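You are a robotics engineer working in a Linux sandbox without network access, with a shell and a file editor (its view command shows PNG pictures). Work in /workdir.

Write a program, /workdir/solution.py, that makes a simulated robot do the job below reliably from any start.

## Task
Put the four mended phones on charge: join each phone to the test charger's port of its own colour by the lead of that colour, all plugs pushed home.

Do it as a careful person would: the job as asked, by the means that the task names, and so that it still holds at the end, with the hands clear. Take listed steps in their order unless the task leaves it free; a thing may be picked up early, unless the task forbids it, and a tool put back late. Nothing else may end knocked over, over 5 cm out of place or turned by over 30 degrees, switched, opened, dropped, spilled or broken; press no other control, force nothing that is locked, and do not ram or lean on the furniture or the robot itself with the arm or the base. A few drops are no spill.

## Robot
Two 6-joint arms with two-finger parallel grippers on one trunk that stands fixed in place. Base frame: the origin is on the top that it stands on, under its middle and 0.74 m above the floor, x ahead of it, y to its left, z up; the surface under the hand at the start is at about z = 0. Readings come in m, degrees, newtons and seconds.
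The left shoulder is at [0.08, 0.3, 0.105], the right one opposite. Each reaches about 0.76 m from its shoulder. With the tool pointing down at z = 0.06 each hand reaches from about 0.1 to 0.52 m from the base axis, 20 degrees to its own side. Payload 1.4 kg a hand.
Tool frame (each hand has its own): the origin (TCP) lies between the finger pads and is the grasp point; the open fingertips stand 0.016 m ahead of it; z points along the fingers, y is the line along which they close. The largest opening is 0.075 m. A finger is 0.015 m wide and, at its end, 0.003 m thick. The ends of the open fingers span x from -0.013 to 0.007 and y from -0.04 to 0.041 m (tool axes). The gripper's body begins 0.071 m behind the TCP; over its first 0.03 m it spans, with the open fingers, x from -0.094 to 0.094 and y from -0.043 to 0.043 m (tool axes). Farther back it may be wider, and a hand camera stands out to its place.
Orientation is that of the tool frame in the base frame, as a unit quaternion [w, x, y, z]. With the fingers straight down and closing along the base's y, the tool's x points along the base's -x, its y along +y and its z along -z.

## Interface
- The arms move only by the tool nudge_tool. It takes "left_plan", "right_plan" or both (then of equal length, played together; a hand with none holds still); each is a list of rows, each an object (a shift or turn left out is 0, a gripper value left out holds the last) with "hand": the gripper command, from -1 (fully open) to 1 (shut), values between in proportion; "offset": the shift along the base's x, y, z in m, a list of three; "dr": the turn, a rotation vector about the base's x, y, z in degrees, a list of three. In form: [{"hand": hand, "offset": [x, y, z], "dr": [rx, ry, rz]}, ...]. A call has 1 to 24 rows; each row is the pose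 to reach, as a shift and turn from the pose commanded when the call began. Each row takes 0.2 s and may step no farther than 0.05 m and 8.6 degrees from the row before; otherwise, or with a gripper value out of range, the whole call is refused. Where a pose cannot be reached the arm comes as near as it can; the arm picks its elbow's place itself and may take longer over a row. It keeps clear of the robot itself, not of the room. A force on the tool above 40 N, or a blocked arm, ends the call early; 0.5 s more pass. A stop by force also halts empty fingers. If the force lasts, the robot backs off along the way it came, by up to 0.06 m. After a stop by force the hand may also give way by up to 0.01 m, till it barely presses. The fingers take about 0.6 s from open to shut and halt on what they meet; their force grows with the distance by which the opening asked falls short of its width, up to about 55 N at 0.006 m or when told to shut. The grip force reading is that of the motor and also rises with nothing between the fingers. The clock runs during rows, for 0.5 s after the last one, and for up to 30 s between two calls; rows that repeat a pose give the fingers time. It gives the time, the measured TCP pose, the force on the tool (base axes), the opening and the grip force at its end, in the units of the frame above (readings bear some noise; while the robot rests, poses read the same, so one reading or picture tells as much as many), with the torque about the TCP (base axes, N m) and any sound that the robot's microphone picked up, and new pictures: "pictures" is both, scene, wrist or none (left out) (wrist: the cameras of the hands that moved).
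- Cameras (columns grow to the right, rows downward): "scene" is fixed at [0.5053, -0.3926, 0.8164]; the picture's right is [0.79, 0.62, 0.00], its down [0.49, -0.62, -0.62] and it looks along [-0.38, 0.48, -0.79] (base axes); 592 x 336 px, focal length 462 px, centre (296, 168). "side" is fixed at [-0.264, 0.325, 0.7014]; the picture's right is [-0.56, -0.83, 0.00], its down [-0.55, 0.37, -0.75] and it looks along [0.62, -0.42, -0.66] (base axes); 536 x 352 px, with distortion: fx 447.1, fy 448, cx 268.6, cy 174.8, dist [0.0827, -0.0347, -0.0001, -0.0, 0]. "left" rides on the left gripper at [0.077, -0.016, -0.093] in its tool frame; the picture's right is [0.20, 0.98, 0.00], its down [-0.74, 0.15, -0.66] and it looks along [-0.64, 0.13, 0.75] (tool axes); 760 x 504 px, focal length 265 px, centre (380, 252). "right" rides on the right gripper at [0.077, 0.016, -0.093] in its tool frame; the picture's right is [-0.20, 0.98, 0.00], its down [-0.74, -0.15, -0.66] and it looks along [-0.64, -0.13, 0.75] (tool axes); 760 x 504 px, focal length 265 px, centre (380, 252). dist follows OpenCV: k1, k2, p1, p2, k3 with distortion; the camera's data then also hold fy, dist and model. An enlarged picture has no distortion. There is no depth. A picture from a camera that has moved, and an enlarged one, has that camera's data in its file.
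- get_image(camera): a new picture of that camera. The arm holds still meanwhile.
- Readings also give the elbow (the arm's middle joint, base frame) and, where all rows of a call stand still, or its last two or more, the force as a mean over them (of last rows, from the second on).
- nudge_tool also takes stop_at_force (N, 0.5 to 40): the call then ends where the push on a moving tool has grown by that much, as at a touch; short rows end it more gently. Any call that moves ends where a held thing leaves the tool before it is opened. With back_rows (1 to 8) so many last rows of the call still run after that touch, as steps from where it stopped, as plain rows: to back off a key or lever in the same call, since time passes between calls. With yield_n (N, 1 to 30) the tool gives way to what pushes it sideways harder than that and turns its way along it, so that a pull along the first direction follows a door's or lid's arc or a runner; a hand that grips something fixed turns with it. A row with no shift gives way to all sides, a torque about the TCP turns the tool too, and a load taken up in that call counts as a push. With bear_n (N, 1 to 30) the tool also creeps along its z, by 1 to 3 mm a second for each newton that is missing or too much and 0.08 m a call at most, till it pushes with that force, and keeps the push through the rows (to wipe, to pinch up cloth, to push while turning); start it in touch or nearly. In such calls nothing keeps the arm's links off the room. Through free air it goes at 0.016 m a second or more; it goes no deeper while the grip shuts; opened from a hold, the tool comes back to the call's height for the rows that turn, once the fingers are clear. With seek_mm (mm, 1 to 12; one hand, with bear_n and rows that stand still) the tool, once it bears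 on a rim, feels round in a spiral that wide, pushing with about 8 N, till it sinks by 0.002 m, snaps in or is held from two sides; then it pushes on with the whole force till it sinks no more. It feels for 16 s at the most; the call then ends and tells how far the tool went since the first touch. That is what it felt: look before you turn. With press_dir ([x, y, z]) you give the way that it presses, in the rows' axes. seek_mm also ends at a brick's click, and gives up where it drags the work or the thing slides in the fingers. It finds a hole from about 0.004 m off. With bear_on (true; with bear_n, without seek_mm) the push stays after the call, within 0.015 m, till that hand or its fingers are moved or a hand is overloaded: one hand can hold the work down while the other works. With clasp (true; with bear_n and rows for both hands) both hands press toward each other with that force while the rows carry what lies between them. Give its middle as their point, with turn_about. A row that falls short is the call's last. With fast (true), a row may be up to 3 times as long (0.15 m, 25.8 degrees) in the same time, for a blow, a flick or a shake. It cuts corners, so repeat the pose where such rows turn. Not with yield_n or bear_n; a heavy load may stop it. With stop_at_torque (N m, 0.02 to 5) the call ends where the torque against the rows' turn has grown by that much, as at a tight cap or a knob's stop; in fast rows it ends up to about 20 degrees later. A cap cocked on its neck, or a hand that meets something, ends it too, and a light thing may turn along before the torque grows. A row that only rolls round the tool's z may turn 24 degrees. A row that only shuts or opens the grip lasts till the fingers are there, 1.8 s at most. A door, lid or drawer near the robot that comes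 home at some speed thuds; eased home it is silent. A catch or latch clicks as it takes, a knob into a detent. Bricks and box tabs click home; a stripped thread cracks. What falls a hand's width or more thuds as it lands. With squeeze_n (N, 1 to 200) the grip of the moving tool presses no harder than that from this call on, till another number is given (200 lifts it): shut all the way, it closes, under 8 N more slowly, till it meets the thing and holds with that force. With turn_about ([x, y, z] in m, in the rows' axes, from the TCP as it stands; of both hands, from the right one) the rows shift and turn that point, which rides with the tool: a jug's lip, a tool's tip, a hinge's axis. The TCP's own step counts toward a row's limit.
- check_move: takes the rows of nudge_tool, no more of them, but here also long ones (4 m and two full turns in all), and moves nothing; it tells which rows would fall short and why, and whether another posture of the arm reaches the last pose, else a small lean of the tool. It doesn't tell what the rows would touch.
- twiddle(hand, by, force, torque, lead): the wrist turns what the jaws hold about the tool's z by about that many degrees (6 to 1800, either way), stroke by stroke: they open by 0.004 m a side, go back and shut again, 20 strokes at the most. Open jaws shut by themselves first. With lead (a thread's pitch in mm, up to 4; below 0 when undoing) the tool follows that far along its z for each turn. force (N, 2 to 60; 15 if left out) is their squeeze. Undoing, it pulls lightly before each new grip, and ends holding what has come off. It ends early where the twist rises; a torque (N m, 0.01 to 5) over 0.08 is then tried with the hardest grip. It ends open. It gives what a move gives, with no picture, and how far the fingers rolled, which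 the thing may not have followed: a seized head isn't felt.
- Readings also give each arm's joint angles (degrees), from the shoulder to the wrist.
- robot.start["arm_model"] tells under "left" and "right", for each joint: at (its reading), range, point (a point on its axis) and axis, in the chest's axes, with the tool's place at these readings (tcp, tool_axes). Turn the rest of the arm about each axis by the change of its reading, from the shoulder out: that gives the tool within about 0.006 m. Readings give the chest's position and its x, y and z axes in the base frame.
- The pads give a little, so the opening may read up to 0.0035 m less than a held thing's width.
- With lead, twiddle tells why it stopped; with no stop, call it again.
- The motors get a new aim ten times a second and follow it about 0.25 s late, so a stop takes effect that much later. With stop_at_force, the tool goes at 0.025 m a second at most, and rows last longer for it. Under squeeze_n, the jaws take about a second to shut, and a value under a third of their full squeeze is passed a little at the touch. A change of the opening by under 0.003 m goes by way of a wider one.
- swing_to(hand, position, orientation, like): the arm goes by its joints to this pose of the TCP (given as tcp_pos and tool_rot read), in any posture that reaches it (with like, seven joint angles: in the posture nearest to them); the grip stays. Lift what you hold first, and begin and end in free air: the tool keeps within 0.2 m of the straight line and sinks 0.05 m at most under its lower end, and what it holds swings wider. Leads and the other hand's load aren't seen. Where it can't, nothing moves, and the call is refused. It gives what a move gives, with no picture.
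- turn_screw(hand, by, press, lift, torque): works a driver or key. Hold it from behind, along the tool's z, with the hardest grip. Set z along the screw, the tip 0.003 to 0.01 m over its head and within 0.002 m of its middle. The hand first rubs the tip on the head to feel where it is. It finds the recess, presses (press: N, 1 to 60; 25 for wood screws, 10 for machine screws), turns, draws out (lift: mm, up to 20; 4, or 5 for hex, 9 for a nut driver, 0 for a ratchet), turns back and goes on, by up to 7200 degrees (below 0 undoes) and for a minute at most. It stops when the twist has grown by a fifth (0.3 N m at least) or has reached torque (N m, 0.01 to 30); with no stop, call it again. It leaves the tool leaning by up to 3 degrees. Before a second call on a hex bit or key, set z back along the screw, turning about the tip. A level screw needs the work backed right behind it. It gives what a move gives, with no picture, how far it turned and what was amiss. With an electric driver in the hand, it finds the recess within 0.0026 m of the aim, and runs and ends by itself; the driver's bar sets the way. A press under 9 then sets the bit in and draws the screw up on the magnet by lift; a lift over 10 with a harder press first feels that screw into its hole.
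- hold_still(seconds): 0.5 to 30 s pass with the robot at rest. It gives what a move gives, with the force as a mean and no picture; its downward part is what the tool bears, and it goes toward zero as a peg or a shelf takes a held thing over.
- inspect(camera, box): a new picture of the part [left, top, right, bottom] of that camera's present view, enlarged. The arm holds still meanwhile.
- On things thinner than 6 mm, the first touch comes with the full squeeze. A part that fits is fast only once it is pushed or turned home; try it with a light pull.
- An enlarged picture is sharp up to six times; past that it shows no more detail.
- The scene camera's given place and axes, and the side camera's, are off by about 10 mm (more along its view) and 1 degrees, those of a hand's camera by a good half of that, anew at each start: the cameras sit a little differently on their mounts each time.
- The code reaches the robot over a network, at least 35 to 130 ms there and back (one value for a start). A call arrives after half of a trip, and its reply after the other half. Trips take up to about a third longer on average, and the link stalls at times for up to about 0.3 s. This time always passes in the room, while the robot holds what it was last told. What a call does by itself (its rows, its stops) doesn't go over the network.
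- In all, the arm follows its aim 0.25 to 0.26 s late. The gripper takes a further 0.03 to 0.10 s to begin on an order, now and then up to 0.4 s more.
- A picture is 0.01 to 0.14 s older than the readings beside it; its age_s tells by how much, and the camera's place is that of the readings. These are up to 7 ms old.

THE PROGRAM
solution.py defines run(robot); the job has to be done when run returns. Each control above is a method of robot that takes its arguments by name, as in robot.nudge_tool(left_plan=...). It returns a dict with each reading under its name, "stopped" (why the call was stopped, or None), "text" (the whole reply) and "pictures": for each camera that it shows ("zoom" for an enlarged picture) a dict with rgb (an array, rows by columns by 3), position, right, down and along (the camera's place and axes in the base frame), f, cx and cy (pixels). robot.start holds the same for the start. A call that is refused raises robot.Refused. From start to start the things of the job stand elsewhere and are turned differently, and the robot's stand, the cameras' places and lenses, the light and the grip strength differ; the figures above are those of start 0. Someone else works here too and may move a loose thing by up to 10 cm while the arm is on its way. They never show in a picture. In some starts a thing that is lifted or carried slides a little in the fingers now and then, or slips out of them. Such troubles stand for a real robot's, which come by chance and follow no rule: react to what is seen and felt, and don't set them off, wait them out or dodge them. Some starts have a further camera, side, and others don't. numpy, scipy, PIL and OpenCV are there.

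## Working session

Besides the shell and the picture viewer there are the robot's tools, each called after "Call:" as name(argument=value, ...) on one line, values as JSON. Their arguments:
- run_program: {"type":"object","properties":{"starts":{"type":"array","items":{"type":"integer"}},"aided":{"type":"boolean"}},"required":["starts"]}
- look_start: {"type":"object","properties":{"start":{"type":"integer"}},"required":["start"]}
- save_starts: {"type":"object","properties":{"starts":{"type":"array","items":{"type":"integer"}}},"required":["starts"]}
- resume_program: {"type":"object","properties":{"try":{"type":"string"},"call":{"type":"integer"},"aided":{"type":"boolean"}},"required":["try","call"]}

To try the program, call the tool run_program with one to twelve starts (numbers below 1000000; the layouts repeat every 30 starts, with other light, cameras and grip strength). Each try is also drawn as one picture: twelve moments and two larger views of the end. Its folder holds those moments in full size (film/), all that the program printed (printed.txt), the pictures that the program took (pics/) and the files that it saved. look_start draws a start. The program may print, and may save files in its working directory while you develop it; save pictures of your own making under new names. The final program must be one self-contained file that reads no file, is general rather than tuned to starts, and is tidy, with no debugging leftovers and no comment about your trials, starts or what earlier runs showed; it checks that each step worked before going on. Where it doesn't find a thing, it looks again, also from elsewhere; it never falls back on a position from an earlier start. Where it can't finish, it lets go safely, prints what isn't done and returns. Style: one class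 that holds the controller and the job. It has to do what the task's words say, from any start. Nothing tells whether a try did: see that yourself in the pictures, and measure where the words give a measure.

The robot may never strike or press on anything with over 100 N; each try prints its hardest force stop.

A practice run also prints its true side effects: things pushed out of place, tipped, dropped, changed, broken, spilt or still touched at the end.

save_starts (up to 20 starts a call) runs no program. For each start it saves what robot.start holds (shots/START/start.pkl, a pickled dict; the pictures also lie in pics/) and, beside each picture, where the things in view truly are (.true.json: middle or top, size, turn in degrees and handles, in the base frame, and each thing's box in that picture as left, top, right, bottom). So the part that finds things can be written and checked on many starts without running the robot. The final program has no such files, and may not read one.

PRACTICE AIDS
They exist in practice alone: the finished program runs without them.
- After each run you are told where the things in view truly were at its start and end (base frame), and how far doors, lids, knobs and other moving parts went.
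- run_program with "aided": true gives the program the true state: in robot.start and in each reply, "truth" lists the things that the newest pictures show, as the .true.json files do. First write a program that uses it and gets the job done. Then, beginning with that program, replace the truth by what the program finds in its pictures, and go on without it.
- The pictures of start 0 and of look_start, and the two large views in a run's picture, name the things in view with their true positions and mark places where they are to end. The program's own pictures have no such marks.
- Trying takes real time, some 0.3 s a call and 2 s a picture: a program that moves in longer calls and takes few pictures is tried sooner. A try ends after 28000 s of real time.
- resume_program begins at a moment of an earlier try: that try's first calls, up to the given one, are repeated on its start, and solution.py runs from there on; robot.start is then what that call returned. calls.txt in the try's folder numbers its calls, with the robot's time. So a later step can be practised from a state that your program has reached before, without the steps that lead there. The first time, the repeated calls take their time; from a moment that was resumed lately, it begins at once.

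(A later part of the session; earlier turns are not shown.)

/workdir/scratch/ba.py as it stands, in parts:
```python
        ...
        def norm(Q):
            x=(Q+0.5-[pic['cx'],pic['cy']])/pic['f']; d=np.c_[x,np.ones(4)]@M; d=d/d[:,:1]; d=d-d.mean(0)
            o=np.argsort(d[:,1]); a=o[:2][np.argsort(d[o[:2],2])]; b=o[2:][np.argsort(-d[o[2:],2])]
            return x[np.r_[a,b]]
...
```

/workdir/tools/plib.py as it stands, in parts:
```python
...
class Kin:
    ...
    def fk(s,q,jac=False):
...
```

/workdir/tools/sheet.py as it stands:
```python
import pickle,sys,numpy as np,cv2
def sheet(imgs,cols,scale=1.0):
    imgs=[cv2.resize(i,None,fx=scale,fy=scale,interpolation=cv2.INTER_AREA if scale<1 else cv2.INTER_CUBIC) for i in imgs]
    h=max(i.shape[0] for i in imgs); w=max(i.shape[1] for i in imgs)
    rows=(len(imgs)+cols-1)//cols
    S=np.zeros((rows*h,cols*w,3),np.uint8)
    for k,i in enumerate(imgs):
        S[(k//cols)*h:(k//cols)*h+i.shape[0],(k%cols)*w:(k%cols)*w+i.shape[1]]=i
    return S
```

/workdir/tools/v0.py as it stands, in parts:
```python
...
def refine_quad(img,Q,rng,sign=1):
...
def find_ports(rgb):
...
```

Call:
run_program(starts=[0,1], aided=true)

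```text
start 0: the program crashed; ended at 96 s after 109 calls; force stops 0; side effects: none; picture: runs/008_start0/film.png
truly, at the start (base frame, m): green lead middle [0.271, -0.092, 0.002]; wide green plug middle [0.36, -0.061, 0.004], turned -93.0 degrees; narrow green plug middle [0.356, -0.133, 0.004], turned -93.0 degrees; red lead middle [0.219, 0.275, 0.002]; wide red plug middle [0.277, 0.201, 0.004], turned -119.0 degrees; narrow red plug middle [0.312, 0.264, 0.004], turned -119.0 degrees; blue lead middle [0.177, -0.024, 0.003]; wide blue plug middle [0.271, -0.019, 0.004], turned -110.0 degrees; narrow blue plug middle [0.248, -0.085, 0.004], turned -109.0 degrees; yellow lead middle [0.194, 0.145, 0.002]; wide yellow plug middle [0.252, 0.071, 0.004], turned -120.0 degrees; narrow yellow plug middle [0.287, 0.134, 0.004], turned -120.0 degrees; green phone middle [0.459, 0.275, 0.031], turned -90.0 degrees; large camera middle [0.365, -0.309, 0.016], turned -86.0 degrees; logic board middle [0.365, -0.365, 0.015], turned -86.0 degrees; red phone middle [0.459, 0.187, 0.031], turned -90.0 degrees
truly, at the end (base frame, m): green lead middle [0.271, -0.092, 0.002]; wide green plug middle [0.36, -0.061, 0.004], turned -93.0 degrees; narrow green plug middle [0.356, -0.133, 0.004], turned -93.0 degrees; red lead middle [0.219, 0.275, 0.002]; wide red plug middle [0.277, 0.201, 0.004], turned -119.0 degrees; narrow red plug middle [0.312, 0.264, 0.004], turned -119.0 degrees; blue lead middle [0.177, -0.024, 0.003]; wide blue plug middle [0.271, -0.019, 0.004], turned -110.0 degrees; narrow blue plug middle [0.248, -0.085, 0.004], turned -109.0 degrees; yellow lead middle [0.194, 0.145, 0.002]; wide yellow plug middle [0.252, 0.071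, 0.004], turned -120.0 degrees; narrow yellow plug middle [0.287, 0.134, 0.004], turned -120.0 degrees; green phone middle [0.459, 0.275, 0.031], turned -90.0 degrees; red phone middle [0.459, 0.187, 0.031], turned -90.0 degrees; blue phone middle [0.459, -0.067, 0.031], turned -90.0 degrees; yellow phone middle [0.459, -0.155, 0.031], turned -90.0 degrees
Traceback (most recent call last):
  File "solution.py", line 97, in run
    r=send([qc]*(1 if k%2 else 3)); q1=meas()
  File "solution.py", line 89, in send
    r=p.rec(robot.nudge_tool(**{h+'_plan':rows})); cmd[0]=qs[-1]; return r
            ~~~~~~~~~~~~~~~~^^^^^^^^^^^^^^^^^^^^
Refused: row 1 steps farther than a row can; nothing moved

start 1: the program ran to its end; ended at 157 s after 180 calls; force stops 0; side effects: none; picture: runs/008_start1/film.png
truly, at the start (base frame, m): green lead middle [0.302, 0.003, 0.002]; wide green plug middle [0.393, -0.022, 0.004], turned -127.0 degrees; narrow green plug middle [0.348, -0.079, 0.004], turned -128.0 degrees; red lead middle [0.282, 0.2, 0.002]; wide red plug middle [0.375, 0.219, 0.004], turned -55.0 degrees; narrow red plug middle [0.333, 0.278, 0.004], turned -55.0 degrees; blue lead middle [0.313, -0.277, 0.002]; wide blue plug middle [0.374, -0.204, 0.004], turned -62.0 degrees; narrow blue plug middle [0.407, -0.268, 0.004], turned -62.0 degrees; yellow lead middle [0.279, 0.104, 0.002]; wide yellow plug middle [0.344, 0.038, 0.004], turned -115.0 degrees; narrow yellow plug middle [0.372, 0.099, 0.004], turned -114.0 degrees; large camera middle [0.415, -0.359, 0.016], turned -86.0 degrees; small camera middle [0.339, -0.359, 0.016], turned -90.0 degrees; green phone middle [0.509, 0.225, 0.031], turned -90.0 degrees; logic board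 middle [0.415, -0.415, 0.015], turned -86.0 degrees
truly, at the end (base frame, m): green lead middle [0.302, 0.003, 0.002]; wide green plug middle [0.393, -0.022, 0.004], turned -127.0 degrees; narrow green plug middle [0.348, -0.079, 0.004], turned -128.0 degrees; red lead middle [0.282, 0.2, 0.002]; wide red plug middle [0.375, 0.219, 0.004], turned -55.0 degrees; narrow red plug middle [0.333, 0.278, 0.004], turned -55.0 degrees; blue lead middle [0.313, -0.277, 0.002]; wide blue plug middle [0.374, -0.204, 0.004], turned -62.0 degrees; narrow blue plug middle [0.407, -0.268, 0.004], turned -62.0 degrees; yellow lead middle [0.279, 0.104, 0.002]; wide yellow plug middle [0.344, 0.038, 0.004], turned -115.0 degrees; narrow yellow plug middle [0.372, 0.099, 0.004], turned -114.0 degrees; large camera middle [0.415, -0.359, 0.016], turned -86.0 degrees; small camera middle [0.339, -0.359, 0.016], turned -90.0 degrees; green phone middle [0.509, 0.225, 0.031], turned -90.0 degrees; logic board middle [0.415, -0.415, 0.015], turned -86.0 degrees
```

```bash
cd /workdir; ls runs; python3 -c "import matplotlib; print(matplotlib.__version__)"
```

```text
002_start1
004_start0
005_start0
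006_start0
007_start0
008_start0
008_start1Traceback (most recent call last):
  File "<string>", line 1, in <module>
    import matplotlib; print(matplotlib.__version__)
    ^^^^^^^^^^^^^^^^^
ModuleNotFoundError: No module named 'matplotlib'
```

```bash
cd /workdir; cat > tools/plot.py <<'E'
import numpy as np,cv2
def scatter(series,xr,yr,title='',size=(420,320),line=False):
    W,H=size; im=np.full((H,W,3),255,np.uint8); cols=[(200,0,0),(0,0,220),(0,150,0),(150,0,150),(0,140,200),(0,0,0)]
    def px(x,y): return int((x-xr[0])/(xr[1]-xr[0])*(W-40)+35),int(H-20-(y-yr[0])/(yr[1]-yr[0])*(H-40))
    for x in np.linspace(*xr,7): cv2.line(im,px(x,yr[0]),px(x,yr[1]),(220,)*3); cv2.putText(im,f'{x:.3g}',(px(x,0)[0]-10,H-5),0,.35,(0,0,0))
    for y in np.linspace(*yr,7): cv2.line(im,px(xr[0],y),px(xr[1],y),(220,)*3); cv2.putText(im,f'{y:.3g}',(0,px(0,y)[1]+4),0,.35,(0,0,0))
    for k,(X,Y) in enumerate(series):
        P=[px(x,y) for x,y in zip(X,Y)]
        for p in P: cv2.circle(im,p,2,cols[k%6],-1)
        if line and P: cv2.polylines(im,[np.array(P)],False,cols[k%6])
    cv2.putText(im,title,(40,14),0,.5,(0,0,0)); return im
E
python3 - <<'E'
import sys; sys.path.insert(0,'tools')
from plib import *; from plot import *; from sheet import sheet
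data=pickle.load(open('runs/008_start1/fric.pkl','rb')); ims=[]
for h,D in data.items():
    q0,q1,c0,c1=[np.degrees([d[k] for d in D]) for k in('q0','q1','c0','c1')]
    for j in range(6):
        ims.append(scatter([((c1-q0)[k::2,j],(q1-q0)[k::2,j]) for k in (0,1)],(-3,3),(-1.8,1.8),f'{h} j{j+1} move vs cmd-q0'))
        m=np.abs(q1-q0)[:,j]>0.25; o=(c1-q1)[:,j]; s=np.sign(q1-q0)[:,j]
        print(h,j,'up',o[m&(s>0)].mean().round(2),o[m&(s>0)].std().round(3),'down',o[m&(s<0)].mean().round(2),o[m&(s<0)].std().round(3))
cv2.imwrite('scratch/a.png',sheet(ims,4))
E
```

```text
left 0 up 0.5 0.156 down -0.34 0.142
left 1 up 0.9 0.205 down -1.38 0.183
left 2 up 0.82 0.189 down -1.13 0.243
left 3 up 0.74 0.482 down -0.62 0.401
left 4 up 0.87 0.508 down -0.9 0.173
left 5 up 0.71 0.31 down -0.67 0.214
right 0 up 0.44 0.211 down -0.37 0.151
right 1 up 1.08 0.169 down -1.49 0.226
right 2 up 0.68 0.21 down -1.03 0.282
right 3 up 0.62 0.575 down -0.81 0.366
right 4 up 0.96 0.326 down -0.77 0.114
right 5 up 0.69 0.293 down -0.48 0.41
```

View /workdir/scratch/a.png

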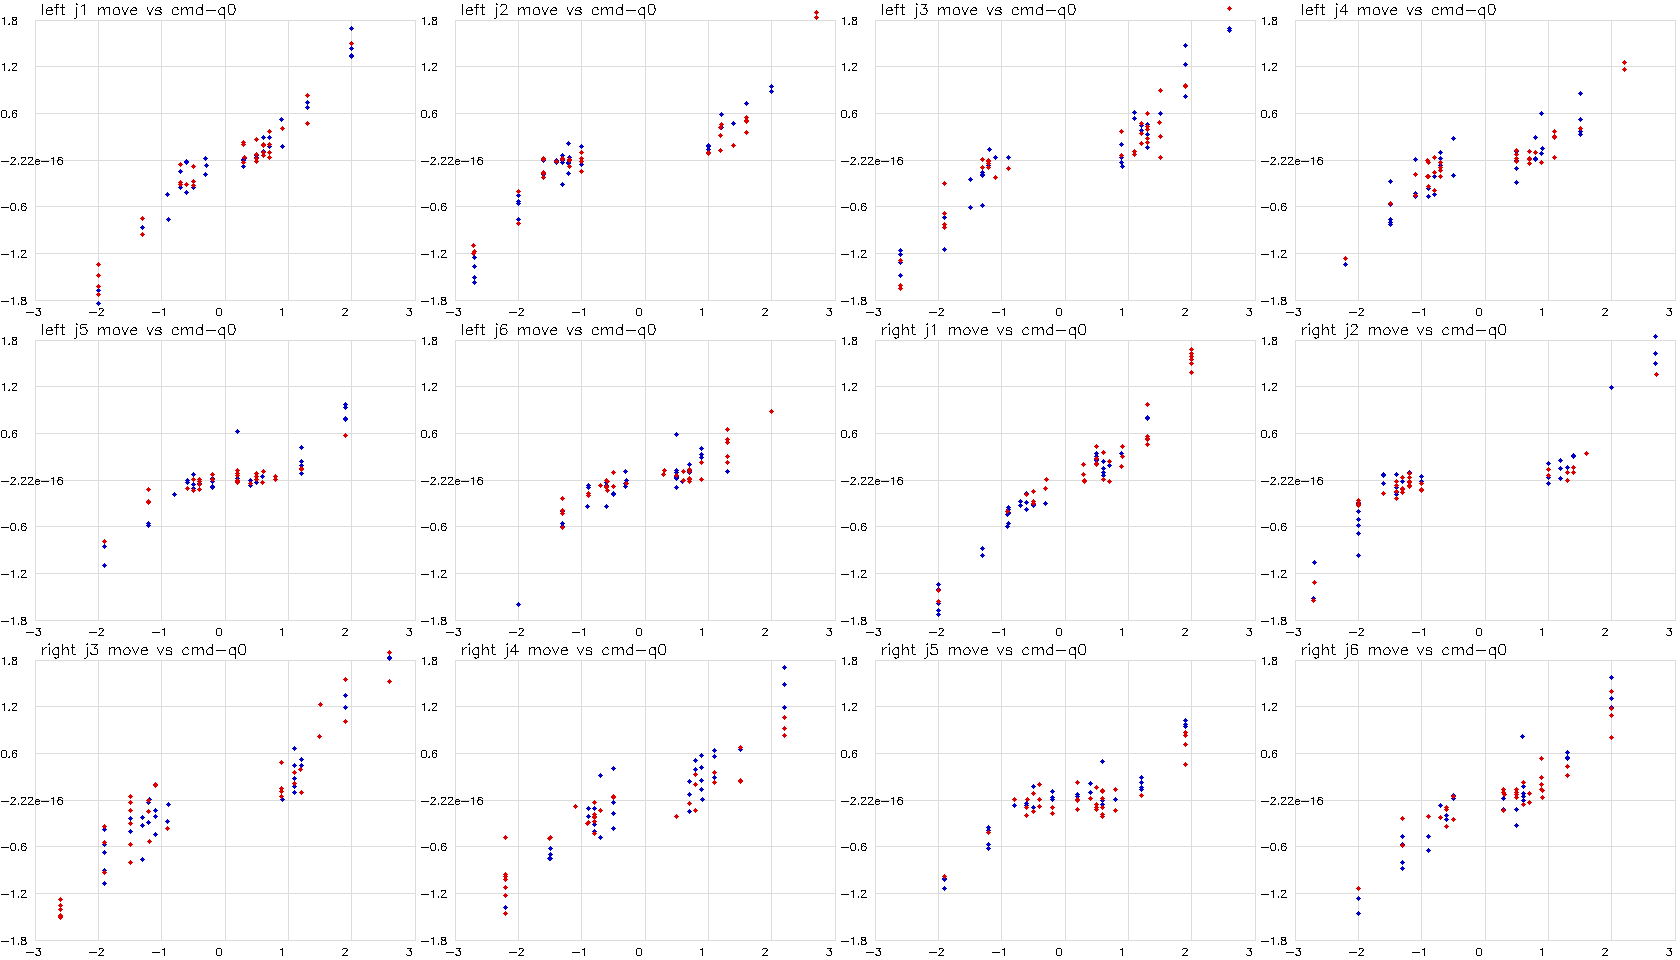

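```bash
cd /workdir; cat > scratch/bl.py <<'E'
import sys; sys.path.insert(0,'tools')
from plib import *; from v0 import *; from sheet import sheet
data=pickle.load(open('runs/008_start1/fric.pkl','rb'))
st=pickle.load(open('shots/1/start.pkl','rb'))
Y=dict(red=.064,green=.028,yellow=-.008,blue=-.044)
sg=np.array([[-1,-1],[-1,1],[1,1],[1,-1]])/2
for h,D in data.items():
  K=Kin(st,h); rows=[]
  for d in D:
    pic=d['pic']
    if pic is None: continue
    rgb=pic['rgb']; lum=rgb.astype(np.float32)@np.array([.3,.59,.11],np.float32); X=[];U=[]
    M=np.array([pic['right'],pic['down'],pic['along']])
    for c,Q,par in find_ports(rgb):
        Qi=refine_quad(lum,Q,(-5,0)); Qi=refine_quad(lum,Qi,(-1.5,1.5))
        x=(Qi+0.5-[pic['cx'],pic['cy']])/pic['f']; e=np.c_[x,np.ones(4)]@M; e=e/e[:,:1]
        yy=pic['position'][1]+e[:,1].mean()*(.435-pic['position'][0])
        if abs(yy-Y[c])>0.02: continue
        e=e-e.mean(0); o=np.argsort(e[:,1]); a=o[:2][np.argsort(e[o[:2],2])]; b=o[2:][np.argsort(-e[o[2:],2])]
        X.append(np.array([.435,Y[c],.031])+np.c_[np.zeros(4),sg*[.01326,.0057]]); U.append(x[np.r_[a,b]])
    if len(X)<2: print(h,'few',len(X)); continue
    X=np.vstack(X);u=np.vstack(U); M0=Rot.from_matrix(M).as_matrix()
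    tip=K.fk(d['q1'])[0]+[.03,0,-.015]
    def un(x):
        dR=Rot.from_rotvec(x[:3]).as_matrix(); return M0@dR.T,tip+x[3:]+dR@(pic['position']-tip)
    def res(x):
        M,C=un(x); p=(X-C)@M.T; return ((p[:,:2]/p[:,2:]-u)*pic['f']).ravel()
    s=least_squares(res,np.zeros(6),loss='soft_l1',x_scale=.001)
    print(h,len(X)//4,np.std(s.fun).round(2),np.degrees(s.x[:3]).round(2),(s.x[3:]*1e3).round(2),np.degrees(d['q1']-d['q0']).round(1))
E
python3 scratch/bl.py
```

```text
left 2 0.48 [-1.09  4.61 -0.32] [5.08 1.64 6.28] [ 0.3 -0.   0.8 -1.3  0.6  0.6]
left 3 0.44 [-0.16  3.96  1.59] [ 5.99 -1.18  4.37] [ 0.7 -1.5 -0.1 -0.8 -0.1  0.1]
left 3 0.5 [-0.3   4.01  1.45] [ 5.55 -0.99  5.51] [ 0.   0.4  0.2 -0.3  0.   0.3]
left 3 0.43 [-0.2  4.1  1.5] [ 6.59 -1.25  4.64] [ 0.3 -1.6 -0.7  0.3 -0.2  0.4]
left 3 0.47 [-0.31  4.43  1.32] [ 5.37 -3.1   6.97] [-0.8  0.1  0.4 -0.4 -0.6 -0. ]
left 3 0.42 [-0.1   4.06  1.73] [ 5.55 -1.45  4.82] [ 0.1 -0.2 -0.2 -0.8  0.  -0.6]
left 2 0.47 [-0.83  5.95  0.26] [ 4.52  0.78 10.02] [ 1.3  0.5  0.   0.3  0.8 -0.3]
left 2 0.5 [-1.43  5.03 -0.62] [5.53 2.17 7.9 ] [ 1.4 -0.  -0.   1.3  0.  -0.6]
left 4 0.43 [-0.09  4.19  1.55] [ 4.88 -3.67  5.49] [-0.  -0.3 -1.2 -0.8 -0.1  0.1]
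left 3 0.47 [-0.27  4.4   1.26] [ 5.89 -3.18  7.32] [-0.3  0.2  1.7  0.1  0.1  0.3]
left 2 0.49 [-1.18  4.5  -0.62] [ 3.39 -0.12  6.77] [-0.1 -0.1 -0.6 -0.2 -0.  -0. ]
left 2 0.43 [-0.86  5.07  0.32] [4.97 0.41 7.18] [ 0.2 -0.5  1.2 -0.3 -0.  -0. ]
left few 1
left 3 0.47 [-0.38  3.76  1.48] [ 5.78 -0.91  4.85] [ 0.2  0.7 -0.   0.  -0.  -0. ]
left 3 0.43 [-0.14  4.04  1.4 ] [ 3.6  -3.06  5.49] [-0.4  0.9  1.5 -0.2 -0.6  0.1]
left 3 0.44 [-0.19  4.05  1.21] [ 3.93 -3.09  4.68] [-0.3 -0.5 -0.2 -0.1 -0.1  0.5]
left 2 0.44 [-0.27  4.12  1.43] [ 4.52 -1.34  4.56] [ 0.2 -0.   0.6 -0.4  0.1 -0.1]
left few 1
right 3 0.37 [ 2.05 -1.82  0.95] [-6.98 17.31  5.9 ] [ 0.1  0.1 -0.8 -0.2  0.5  0.8]
right 2 0.25 [ 1.22 -0.33 -1.12] [-2.65 20.57  5.75] [ 0.1 -0.3  0.1 -0.1  0.  -0. ]
right few 0
right few 0
right 2 0.22 [ 1.52 -1.44  0.13] [-5.8  19.55  6.36] [-1.7  1.5 -0.6 -0.7 -0.1  0.2]
right few 1
right 3 0.41 [ 2.05 -2.4   0.89] [-7.02 16.8   4.46] [ 0.3 -0.1 -0.  -0.  -0.  -0.1]
right few 1
right few 1
right few 1
right 3 0.33 [ 2.13 -2.09  0.96] [-7.15 17.66  4.79] [ 0.8 -0.   1.8  0.7  0.8  1.2]
right 3 0.31 [ 2.28 -0.57  0.64] [-6.28 18.02  7.68] [ 0.8  0.3  0.   0.1  0.  -0.5]
right few 1
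right few 1
right 3 0.34 [ 2.22 -1.11  0.81] [-6.48 17.47  6.27] [ 0.3  1.2 -0.2  0.3  0.  -0.5]
right few 1
right few 1
right 3 0.32 [ 1.87 -2.05  0.74] [-5.95 16.9   7.44] [ 0.3  0.  -0.2  0.6 -0.4  0.5]
```

```bash
mkdir -p /workdir/src; cd /workdir; cat > src/a_geom.py <<'E'
"""Put four phones on charge: each lead joins the phone and the charger port of its own colour.

The hand cameras find the ports and the plugs. Each plug is picked up, measured in the hand,
lined up with its port by sight, pushed home and checked.
"""
import cv2
import numpy as np
from scipy.ndimage import map_coordinates
from scipy.optimize import least_squares

HANDS = ("left", "right")
COLOURS = ("red", "green", "yellow", "blue")
KINDS = ("wide", "narrow")

# Sizes of the parts, m. A plug's frame lies in the middle of its body, x towards its metal tip.
BODY = {"wide": np.array([0.0240, 0.0160, 0.0080]), "narrow": np.array([0.0210, 0.0120, 0.0070])}
BODY_RADIUS = 0.002
SHELL = {"wide": 0.010, "narrow": 0.007}
SLOT = {"wide": np.array([0.01395, 0.00635]), "narrow": np.array([0.01025, 0.0044])}  # mid-rim
RIM = 0.00067
PORT_HEIGHT = 0.031

# The hand. TIP is the rear corner of the finger ends in the tool frame.
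TIP = np.array([0.0047, 0.0, 0.0185])
TIP_INSET = 0.0017
FULL_OPENING = 0.075
TILT = 30.0
JOINTS = [0, 1, 3, 4, 5, 6]
DEADBAND = np.radians([0.45, 1.2, 1.0, 0.7, 0.85, 0.65])
CORNERS = np.array([[a, b, c] for a in (-1, 1) for b in (-1, 1) for c in (-1, 1)], float)


# ---------------------------------------------------------------- geometry

def rot(vector):
    return cv2.Rodrigues(np.asarray(vector, float))[0]


def rotvec(matrix):
    skew = np.array([matrix[2, 1] - matrix[1, 2], matrix[0, 2] - matrix[2, 0], matrix[1, 0] - matrix[0, 1]]) / 2
    sine, cosine = np.linalg.norm(skew), (np.trace(matrix) - 1) / 2
    if sine < 1e-6:
        return skew if cosine > 0 else cv2.Rodrigues(np.ascontiguousarray(matrix))[0].ravel()
    return skew / sine * np.arctan2(sine, cosine)


def frame(position=(0, 0, 0), axes=np.eye(3)):
    pose = np.eye(4)
    pose[:3, :3], pose[:3, 3] = axes, position
    return pose


def inv(pose):
    return frame(-pose[:3, :3].T @ pose[:3, 3], pose[:3, :3].T)


def apply(pose, points):
    return np.asarray(points) @ pose[:3, :3].T + pose[:3, 3]


def unit(vectors):
    return vectors / (np.linalg.norm(vectors, axis=-1, keepdims=True) + 1e-12)


def square_up(matrix):
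    u, _, vt = np.linalg.svd(matrix)
    return u @ vt


def quaternion_matrix(quaternion):
    w, v = quaternion[0], np.array(quaternion[1:], float)
    return rot(unit(v) * 2 * np.arctan2(np.linalg.norm(v), w))


def heading(pose):
    return np.arctan2(pose[1, 0], pose[0, 0])


def level(position, yaw):
    return frame(position, rot([0, 0, yaw]))


def hand_axes(yaw, tilt):
    """Tool axes with the camera looking along yaw (rad) and the fingers leaning ahead by tilt (deg)."""
    return rot([0, 0, yaw]) @ rot([0, -np.radians(tilt), 0]) @ np.diag([-1.0, 1.0, -1.0])


def between(a, b, share):
    turn = rot(rotvec(b[:3, :3] @ a[:3, :3].T) * share)
    return frame(a[:3, 3] + (b[:3, 3] - a[:3, 3]) * share, turn @ a[:3, :3])


def gap(a, b):
    """Distance (m) and angle (deg) between two poses."""
    return np.linalg.norm(a[:3, 3] - b[:3, 3]), np.degrees(np.linalg.norm(rotvec(a[:3, :3] @ b[:3, :3].T)))


def forward(chain, q, jacobian=False):
    """Tool pose at joint angles q, and on request its Jacobian."""
    turn, shift, axes, points = np.eye(3), np.zeros(3), [], []
    for axis, point, angle in zip(chain["axes"], chain["points"], q - chain["home"]):
        axes.append(turn @ axis)
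        points.append(turn @ point + shift)
        step = rot(axis * angle)
        shift = shift + turn @ (point - step @ point)
        turn = turn @ step
    pose = frame(shift, turn) @ chain["tool"]
    if not jacobian:
        return pose
    axes = np.array(axes)
    return pose, np.vstack([np.cross(axes, pose[:3, 3] - np.array(points)).T, axes.T])


def inverse(chain, pose, q):
    """Joint angles near q that reach the pose, or None."""
    q = np.array(q, float)
    for _ in range(40):
        now, jac = forward(chain, q, True)
        error = np.r_[pose[:3, 3] - now[:3, 3], rotvec(pose[:3, :3] @ now[:3, :3].T)]
        if np.abs(error).max() < 1e-6:
            return q
        step = np.linalg.solve(jac.T @ jac + 1e-7 * np.eye(6), jac.T @ error)
        q += step * min(1.0, 0.4 / np.abs(step).max())
    return None

E
cat > src/b_vision.py <<'E'

# ---------------------------------------------------------------- pictures

def rays(pic, pixels):
    """Unit rays, in the camera's frame, through pixels."""
    flat = (np.atleast_2d(pixels) + 0.5 - [pic["cx"], pic["cy"]]) / pic["f"]
    return unit(np.c_[flat, np.ones(len(flat))])


def project(pic, points):
    points = np.asarray(points)
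    return points[..., :2] / np.maximum(points[..., 2:], 1e-3) * pic["f"] + [pic["cx"] - 0.5, pic["cy"] - 0.5]


def sample(image, pixels):
    where = [pixels[..., 1], pixels[..., 0]]
    if image.ndim == 2:
        return map_coordinates(image, where, order=1, mode="nearest")
    return np.stack([map_coordinates(image[..., c], where, order=1, mode="nearest") for c in range(3)], -1)


def in_picture(pic, pixels, margin=3):
    height, width = pic["rgb"].shape[:2]
    u, v = pixels[..., 0], pixels[..., 1]
    return (u > margin) & (v > margin) & (u < width - 1 - margin) & (v < height - 1 - margin)


def smooth(pic):
    if "smooth" not in pic:
        pic["smooth"] = cv2.GaussianBlur(pic["rgb"].astype(np.float32), (0, 0), 0.7)
    return pic["smooth"]


def likeness(rgb, colour):
    """How much of a colour each pixel shows: about 1 on a lead, below 0.5 on wood and greys."""
    r, g, b = rgb[..., 0], rgb[..., 1], rgb[..., 2]
    top = np.maximum(rgb.max(-1), 25)
    if colour == "red":
        return (r - np.maximum(g, b)) / top / 0.55 - 0.22
    if colour == "green":
        return (g - np.maximum(r, b)) / top / 0.55 + 0.15
    if colour == "blue":
        return (np.minimum(b - r, 2.2 * (b - g))) / top / 0.7
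    return (np.minimum(r, g) - b) / top / 0.32 - 0.9


def colour_map(pic, colour):
    if colour not in pic:
        pic[colour] = likeness(smooth(pic), colour)
    return pic[colour]


def finger_mask(pic):
    """Dark grey pixels."""
    rgb = smooth(pic)
    top = rgb.max(-1)
    return (top < 115) & (top - rgb.min(-1) < 8 + 0.27 * top)


def find_slots(pic):
    """Dark four-sided holes in coloured faces: a list of (colour, middle pixel, area in px)."""
    found = []
    grey = smooth(pic).mean(-1)
    for colour in COLOURS:
        mask = (colour_map(pic, colour) > 0.55).astype(np.uint8)
        outlines, tree = cv2.findContours(mask, cv2.RETR_CCOMP, cv2.CHAIN_APPROX_NONE)
        for outline, links in zip(outlines, tree[0] if outlines else []):
            area = cv2.contourArea(outline)
            if links[3] < 0 or area < 60 or area < 0.8 * cv2.contourArea(cv2.convexHull(outline)):
                continue
            middle = outline[:, 0].mean(0)
            if sample(grey, middle[None])[0] < 110:
                found.append((colour, middle, area))
    return found


def slot_outline(kind):
    """Points along the middle of a port's rim, and their outward normals, in the port's frame."""
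    points, normals = [], []
    half = SLOT[kind] / 2
    for axis, count in ((1, 20), (0, 8)):
        for sign in (-1, 1):
            for along in np.linspace(-1, 1, count) * (half[1 - axis] - 0.0007):
                point, normal = np.zeros(3), np.zeros(3)
                point[1 + axis], point[2 - axis], normal[1 + axis] = sign * half[axis], along, sign
                points.append(point)
                normals.append(normal)
    return np.array(points), np.array(normals)


def rim_points(pic, colour, kind, port, reach):
    """Where the bright rim shows, within reach (m) of where a port pose puts it.

    Gives the model points, the pixels found for them and the rim's normals in the picture.
    """
    points, normals = slot_outline(kind)
    steps = np.linspace(-reach, reach, 41)

    def across(offsets):
        return project(pic, apply(port, points[:, None] + offsets[..., None] * normals[:, None]))

    white = smooth(pic).min(-1)
    side = max(1.1 * RIM, 3.0 * port[2, 3] / pic["f"])
    inner, outer = across(steps[None] - side), across(steps[None] + side)
    ridge = sample(white, across(steps[None])) - np.maximum(sample(white, inner), sample(white, outer))
    hole, face = sample(smooth(pic), inner), sample(colour_map(pic, colour), outer)
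    ridge[(face < 0.45) | (hole.max(-1) > 150) | (likeness(hole, colour) > face - 0.25)] = 0
    best = ridge.argmax(1)
    fine = steps[best][:, None] + np.linspace(-side, side, 21)
    profile = sample(white, across(fine))
    floor = np.maximum(profile[:, 0], profile[:, -1])[:, None]
    weight = np.maximum(profile - floor - 0.25 * (profile.max(1, keepdims=True) - floor), 0)
    offsets = (weight * fine).sum(1, keepdims=True) / (weight.sum(1, keepdims=True) + 1e-9)
    pixels = across(offsets)[:, 0]
    tangent = unit(project(pic, apply(port, points + 1e-4 * np.cross(normals, [1, 0, 0])))
                   - project(pic, apply(port, points)))
    strength = ridge.max(1)
    good = (strength > max(8, 0.3 * np.percentile(strength, 90))) & (weight.sum(1) > 0) & in_picture(pic, pixels)
    return points[good], pixels[good], np.c_[-tangent[:, 1], tangent[:, 0]][good]


def moved(pose, change):
    """The pose shifted by change[:3] and turned about its origin by change[3:], both in its own axes."""
    return pose @ frame(change[:3], rot(change[3:]))


def fit_port(pic, colour, kind, guess, spread, turn=1.0, reach=0.002):
    """Pose of a port in the camera's frame (x into the port), or None.

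    The guess is trusted to spread (m) along the line of sight and to turn (deg).
    """
    sight = guess[:3, :3].T @ unit(guess[:3, 3])
    change = np.zeros(6)
    for reach in (reach, reach / 2, 0.0005):
        points, pixels, normals = rim_points(pic, colour, kind, moved(guess, change), reach)
        if len(points) < 12:
            return None

        def misfit(x):
            off = ((project(pic, apply(moved(guess, x), points)) - pixels) * normals).sum(1)
            pull = np.r_[x[:3] / 0.01, x[:3] @ sight / spread, x[3:] / np.radians(turn)]
            return np.r_[np.sign(off) * np.sqrt(np.log1p((off / 0.7) ** 2)), pull]

        change = least_squares(misfit, change, x_scale=[0.001] * 3 + [0.01] * 3, method="lm").x
    pose = moved(guess, change)
    good = np.abs(((project(pic, apply(pose, points)) - pixels) * normals).sum(1)) < 1.2
    ends = np.abs(points[:, 1]) > SLOT[kind][0] / 2 - 1e-6
    if (good & ends).sum() < 3 or (good & ~ends).sum() < 8:
        return None
    return {"pose": pose, "share": good.sum() / 56, "points": points[good], "pixels": pixels[good],
            "normals": normals[good]}


def outline_points(pic, colour):
    """Sub-pixel edge points of a colour's patches, with their outward normals."""
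    if (colour, "edge") not in pic:
        mask = (colour_map(pic, colour) > 0.5).astype(np.uint8)
        points, normals = [np.zeros((0, 2))], [np.zeros((0, 2))]
        lag, stride = (4, 3) if pic["f"] > 600 else (2, 1)
        for outline in cv2.findContours(mask, cv2.RETR_LIST, cv2.CHAIN_APPROX_NONE)[0]:
            if len(outline) > 20:
                chain = outline[:, 0].astype(float)
                tangent = unit(np.roll(chain, -lag, 0) - np.roll(chain, lag, 0))
                points.append(chain[::stride])
                normals.append(np.c_[-tangent[:, 1], tangent[:, 0]][::stride])
        points, normals = np.vstack(points), np.vstack(normals)
        steps = np.arange(-lag + 0.5, lag + 1.01, 0.5)
        profile = sample(smooth(pic), points[:, None] + steps[:, None] * normals[:, None])
        chroma = profile - 0.75 * profile.mean(-1, keepdims=True)
        jump = unit(chroma[:, -1] - chroma[:, 0])
        slope = np.maximum((np.diff(chroma, axis=1) * jump[:, None]).sum(-1), 0) ** 2
        points = points + normals * ((slope * (steps[1:] - 0.25)).sum(1) / (slope.sum(1) + 1e-9))[:, None]
        keep = in_picture(pic, points)
        pic[colour, "edge"] = points[keep], normals[keep]
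    return pic[colour, "edge"]


def outline_distance(directions, plug, kind):
    """How far rays pass outside a plug body's outline, m; below 0 inside."""
    along = unit(plug[:3, 3])
    right = unit(np.cross([0, 1, 0], along))
    view = np.array([right, np.cross(along, right), along])
    corners = apply(plug, CORNERS * (BODY[kind] / 2 - BODY_RADIUS)) @ view.T
    directions = directions @ view.T
    flat = corners[:, :2] / corners[:, 2:]
    first = cv2.convexHull((flat * 1000).astype(np.float32), returnPoints=False).ravel()
    second = np.roll(first, -1)
    edge = flat[second] - flat[first]
    offset = (directions[:, :2] / directions[:, 2:])[:, None] - flat[first]
    share = np.clip((offset * edge).sum(2) / (edge * edge).sum(1), 0, 1)
    distance = np.linalg.norm(offset - share[..., None] * edge, axis=2)
    nearest, rows = distance.argmin(1), np.arange(len(directions))
    inside = (edge[:, 0] * offset[..., 1] - edge[:, 1] * offset[..., 0] > 0).all(1)
    share = share[rows, nearest]
    depth = (1 - share) * corners[first[nearest], 2] + share * corners[second[nearest], 2]
    return np.where(inside, -1, 1) * distance[rows, nearest] * depth - BODY_RADIUS


def body_outline(pic, plug, kind):
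    """A plug body's outline in the picture, as a polygon."""
    ball = unit(np.array([[a, b, c] for a in range(-2, 3) for b in range(-2, 3) for c in range(-2, 3)], float))
    surface = (CORNERS * (BODY[kind] / 2 - BODY_RADIUS))[:, None] + BODY_RADIUS * ball
    return cv2.convexHull(project(pic, apply(plug, surface.reshape(-1, 3))).astype(np.float32))[:, 0]


def fit_plug(pic, colour, kind, guess, spread, gate=0.003, hidden=None):
    """Pose of a plug in the camera's frame from its outline, or None.

    spread: how far the guess may be off along (m) and about (deg) the plug's own axes.
    hidden: a mask of things in front, whose edges are not the plug's.
    """
    points, normals = outline_points(pic, colour)
    near = rays(pic, points) @ unit(guess[:3, 3]) > np.cos((0.016 + gate) / np.linalg.norm(guess[:3, 3]))
    if hidden is not None:
        near &= sample(hidden.astype(np.float32), points + 4 * normals) < 0.5
    points, normals = points[near], normals[near]
    if len(points) < 25:
        return None
    sight, beside = rays(pic, points), rays(pic, points + normals)
    pixel = np.linalg.norm(beside - sight, axis=1) * np.linalg.norm(guess[:3, 3])
    spread = np.r_[spread[:3], np.radians(spread[3:])]
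    finest = max(0.00012, 0.45 * np.median(pixel))
    change = np.zeros(6)
    for gate in np.geomspace(gate, 3 * finest, 5):
        pose = moved(guess, change)
        distance = outline_distance(sight, pose, kind)
        use = (np.abs(distance) < gate) & (outline_distance(beside, pose, kind) - distance > 0.8 * pixel)
        if use.sum() < 20:
            return None

        def misfit(x):
            off = outline_distance(sight[use], moved(guess, x), kind) / (gate / 3)
            return np.r_[np.sign(off) * np.sqrt(np.log1p(off ** 2) * 60 / max(use.sum(), 60)), x / spread]

        change = least_squares(misfit, change, x_scale=[0.001] * 3 + [0.05] * 3, method="lm", max_nfev=60).x
    pose = moved(guess, change)
    good = use & (np.abs(outline_distance(sight, pose, kind)) < 1.5 * finest)
    length = cv2.arcLength(body_outline(pic, pose, kind), True)
    return {"pose": pose, "share": good.sum() * (3.3 if pic["f"] > 600 else 1.1) / length, "pixels": points[good],
            "strain": np.linalg.norm(change / spread)}

E
cat > scratch/t1.py <<'E'
import pickle,sys; sys.path.insert(0,'tools')
exec(open('src/a_geom.py').read()+open('src/b_vision.py').read())
from sheet import sheet
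np.set_printoptions(precision=3,suppress=True,linewidth=160)
def cam(pic): return frame(pic['position'],square_up(np.array([pic['right'],pic['down'],pic['along']]).T))
log=pickle.load(open('runs/006_start0/log.pkl','rb'))
Y=(0.275,0.187,0.114,0.078,0.042,0.006,-0.067,-0.155)
names=['green','red','red','green','yellow','blue','blue','yellow']
corr=[([-1.,-1.94,3.04],[-3.5,-8,2]),([-1.34,-1.96,2.65],[-5.1,-8,3.9]),([-1.92,-1.75,2.77],[-4.8,-9.4,1.8]),([-1.77,-1.39,2.72],[-7.6,-8.3,1.6])]
v=-1
import time
for r in log:
    if r['tag']=='wide': v+=1
    if not r['tag'].startswith('port'): continue
    pic=r['pictures']['zoom']; i=int(r['tag'][4]); kind='wide' if 2<=i<=5 else 'narrow'
    C=cam(pic); C=frame(C[:3,3]+np.array(corr[v][1])/1e3,rot(np.radians(corr[v][0]))@C[:3,:3])
    true=inv(C)@frame([.385,Y[i],.031]); g=moved(true,np.r_[0.001,0.001,-.0005,0,0,0]); g[:3,3]*=1.03
    t=time.time(); f=fit_port(pic,names[i],kind,g,0.01,turn=0.3); f2=fit_port(pic,names[i],kind,g,0.01,turn=5)
    if f is None: print(v,i,None); continue
    e=inv(true)@f['pose']; e2=inv(true)@f2['pose']
    print(v,i,names[i],round(f['share'],2),e[:3,3]*1e3,'depth%',round((np.linalg.norm(f['pose'][:3,3])/np.linalg.norm(true[:3,3])-1)*100,2),np.degrees(rotvec(e2[:3,:3])),round(time.time()-t,2))
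E
python3 scratch/t1.py
```

```text
0 0 green 1.0 [-0.659 -0.658  0.517] depth% -0.41 [0.865 0.77  1.097] 0.2
0 1 red 1.0 [-0.203  0.048 -0.122] depth% -0.01 [0.687 0.23  0.676] 0.18
0 2 red 1.0 [-0.511 -0.225  0.381] depth% -0.31 [0.734 0.242 0.67 ] 0.18
0 3 green 1.0 [-0.551 -0.193  0.422] depth% -0.31 [0.559 0.196 0.502] 0.17
0 4 yellow 1.0 [-0.186 -0.345 -0.013] depth% 0.01 [0.366 0.105 0.326] 0.17
0 5 blue 1.0 [-0.811  0.188  0.735] depth% -0.46 [0.373 0.234 0.317] 0.19
0 6 None
1 0 green 1.0 [-0.49  -0.148  0.443] depth% -0.33 [0.676 0.05  1.142] 0.18
1 1 red 1.0 [-0.1    0.094  0.058] depth% -0.07 [ 0.05  -0.348  0.054] 0.21
1 2 red 1.0 [-0.215 -0.066  0.267] depth% -0.14 [ 0.28  -0.219  0.335] 0.23
1 3 green 1.0 [-0.212  0.025  0.279] depth% -0.14 [ 0.249 -0.192  0.311] 0.21
2 1 red 1.0 [ 0.799  1.083 -0.729] depth% 0.62 [0.542 0.295 0.729] 0.19
2 2 red 1.0 [ 0.042  0.09  -0.086] depth% 0.06 [0.733 0.464 0.971] 0.2
2 3 green 1.0 [-0.179 -0.144  0.097] depth% -0.12 [0.68  0.276 0.886] 0.19
2 4 yellow 1.0 [ 0.256 -0.145 -0.218] depth% 0.17 [ 0.719 -0.156  0.91 ] 0.17
2 5 blue 1.0 [-0.701 -0.071  0.54 ] depth% -0.47 [0.558 0.096 0.717] 0.16
2 6 blue 1.0 [ 0.314 -0.364 -0.347] depth% 0.28 [-0.294  0.006 -0.401] 0.15
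2 7 yellow 1.0 [ 1.437 -1.947 -1.225] depth% 1.06 [-0.379 -0.041 -0.484] 0.15
3 2 red 1.0 [ 0.553 -0.143 -0.114] depth% 0.26 [0.711 0.152 1.336] 0.16
3 3 green 1.0 [ 0.281 -0.254 -0.021] depth% 0.14 [ 0.624 -0.266  1.035] 0.15
3 4 yellow 0.8 [ 1.315 -0.47  -0.573] depth% 0.78 [1.271 1.268 2.337] 0.16
3 5 blue 1.0 [-1.155  0.202  0.634] depth% -0.66 [ 0.319 -0.035  0.458] 0.16
3 6 blue 1.0 [ 0.57  -0.77  -0.387] depth% 0.43 [-0.314  0.406 -0.764] 0.16
3 7 None
```

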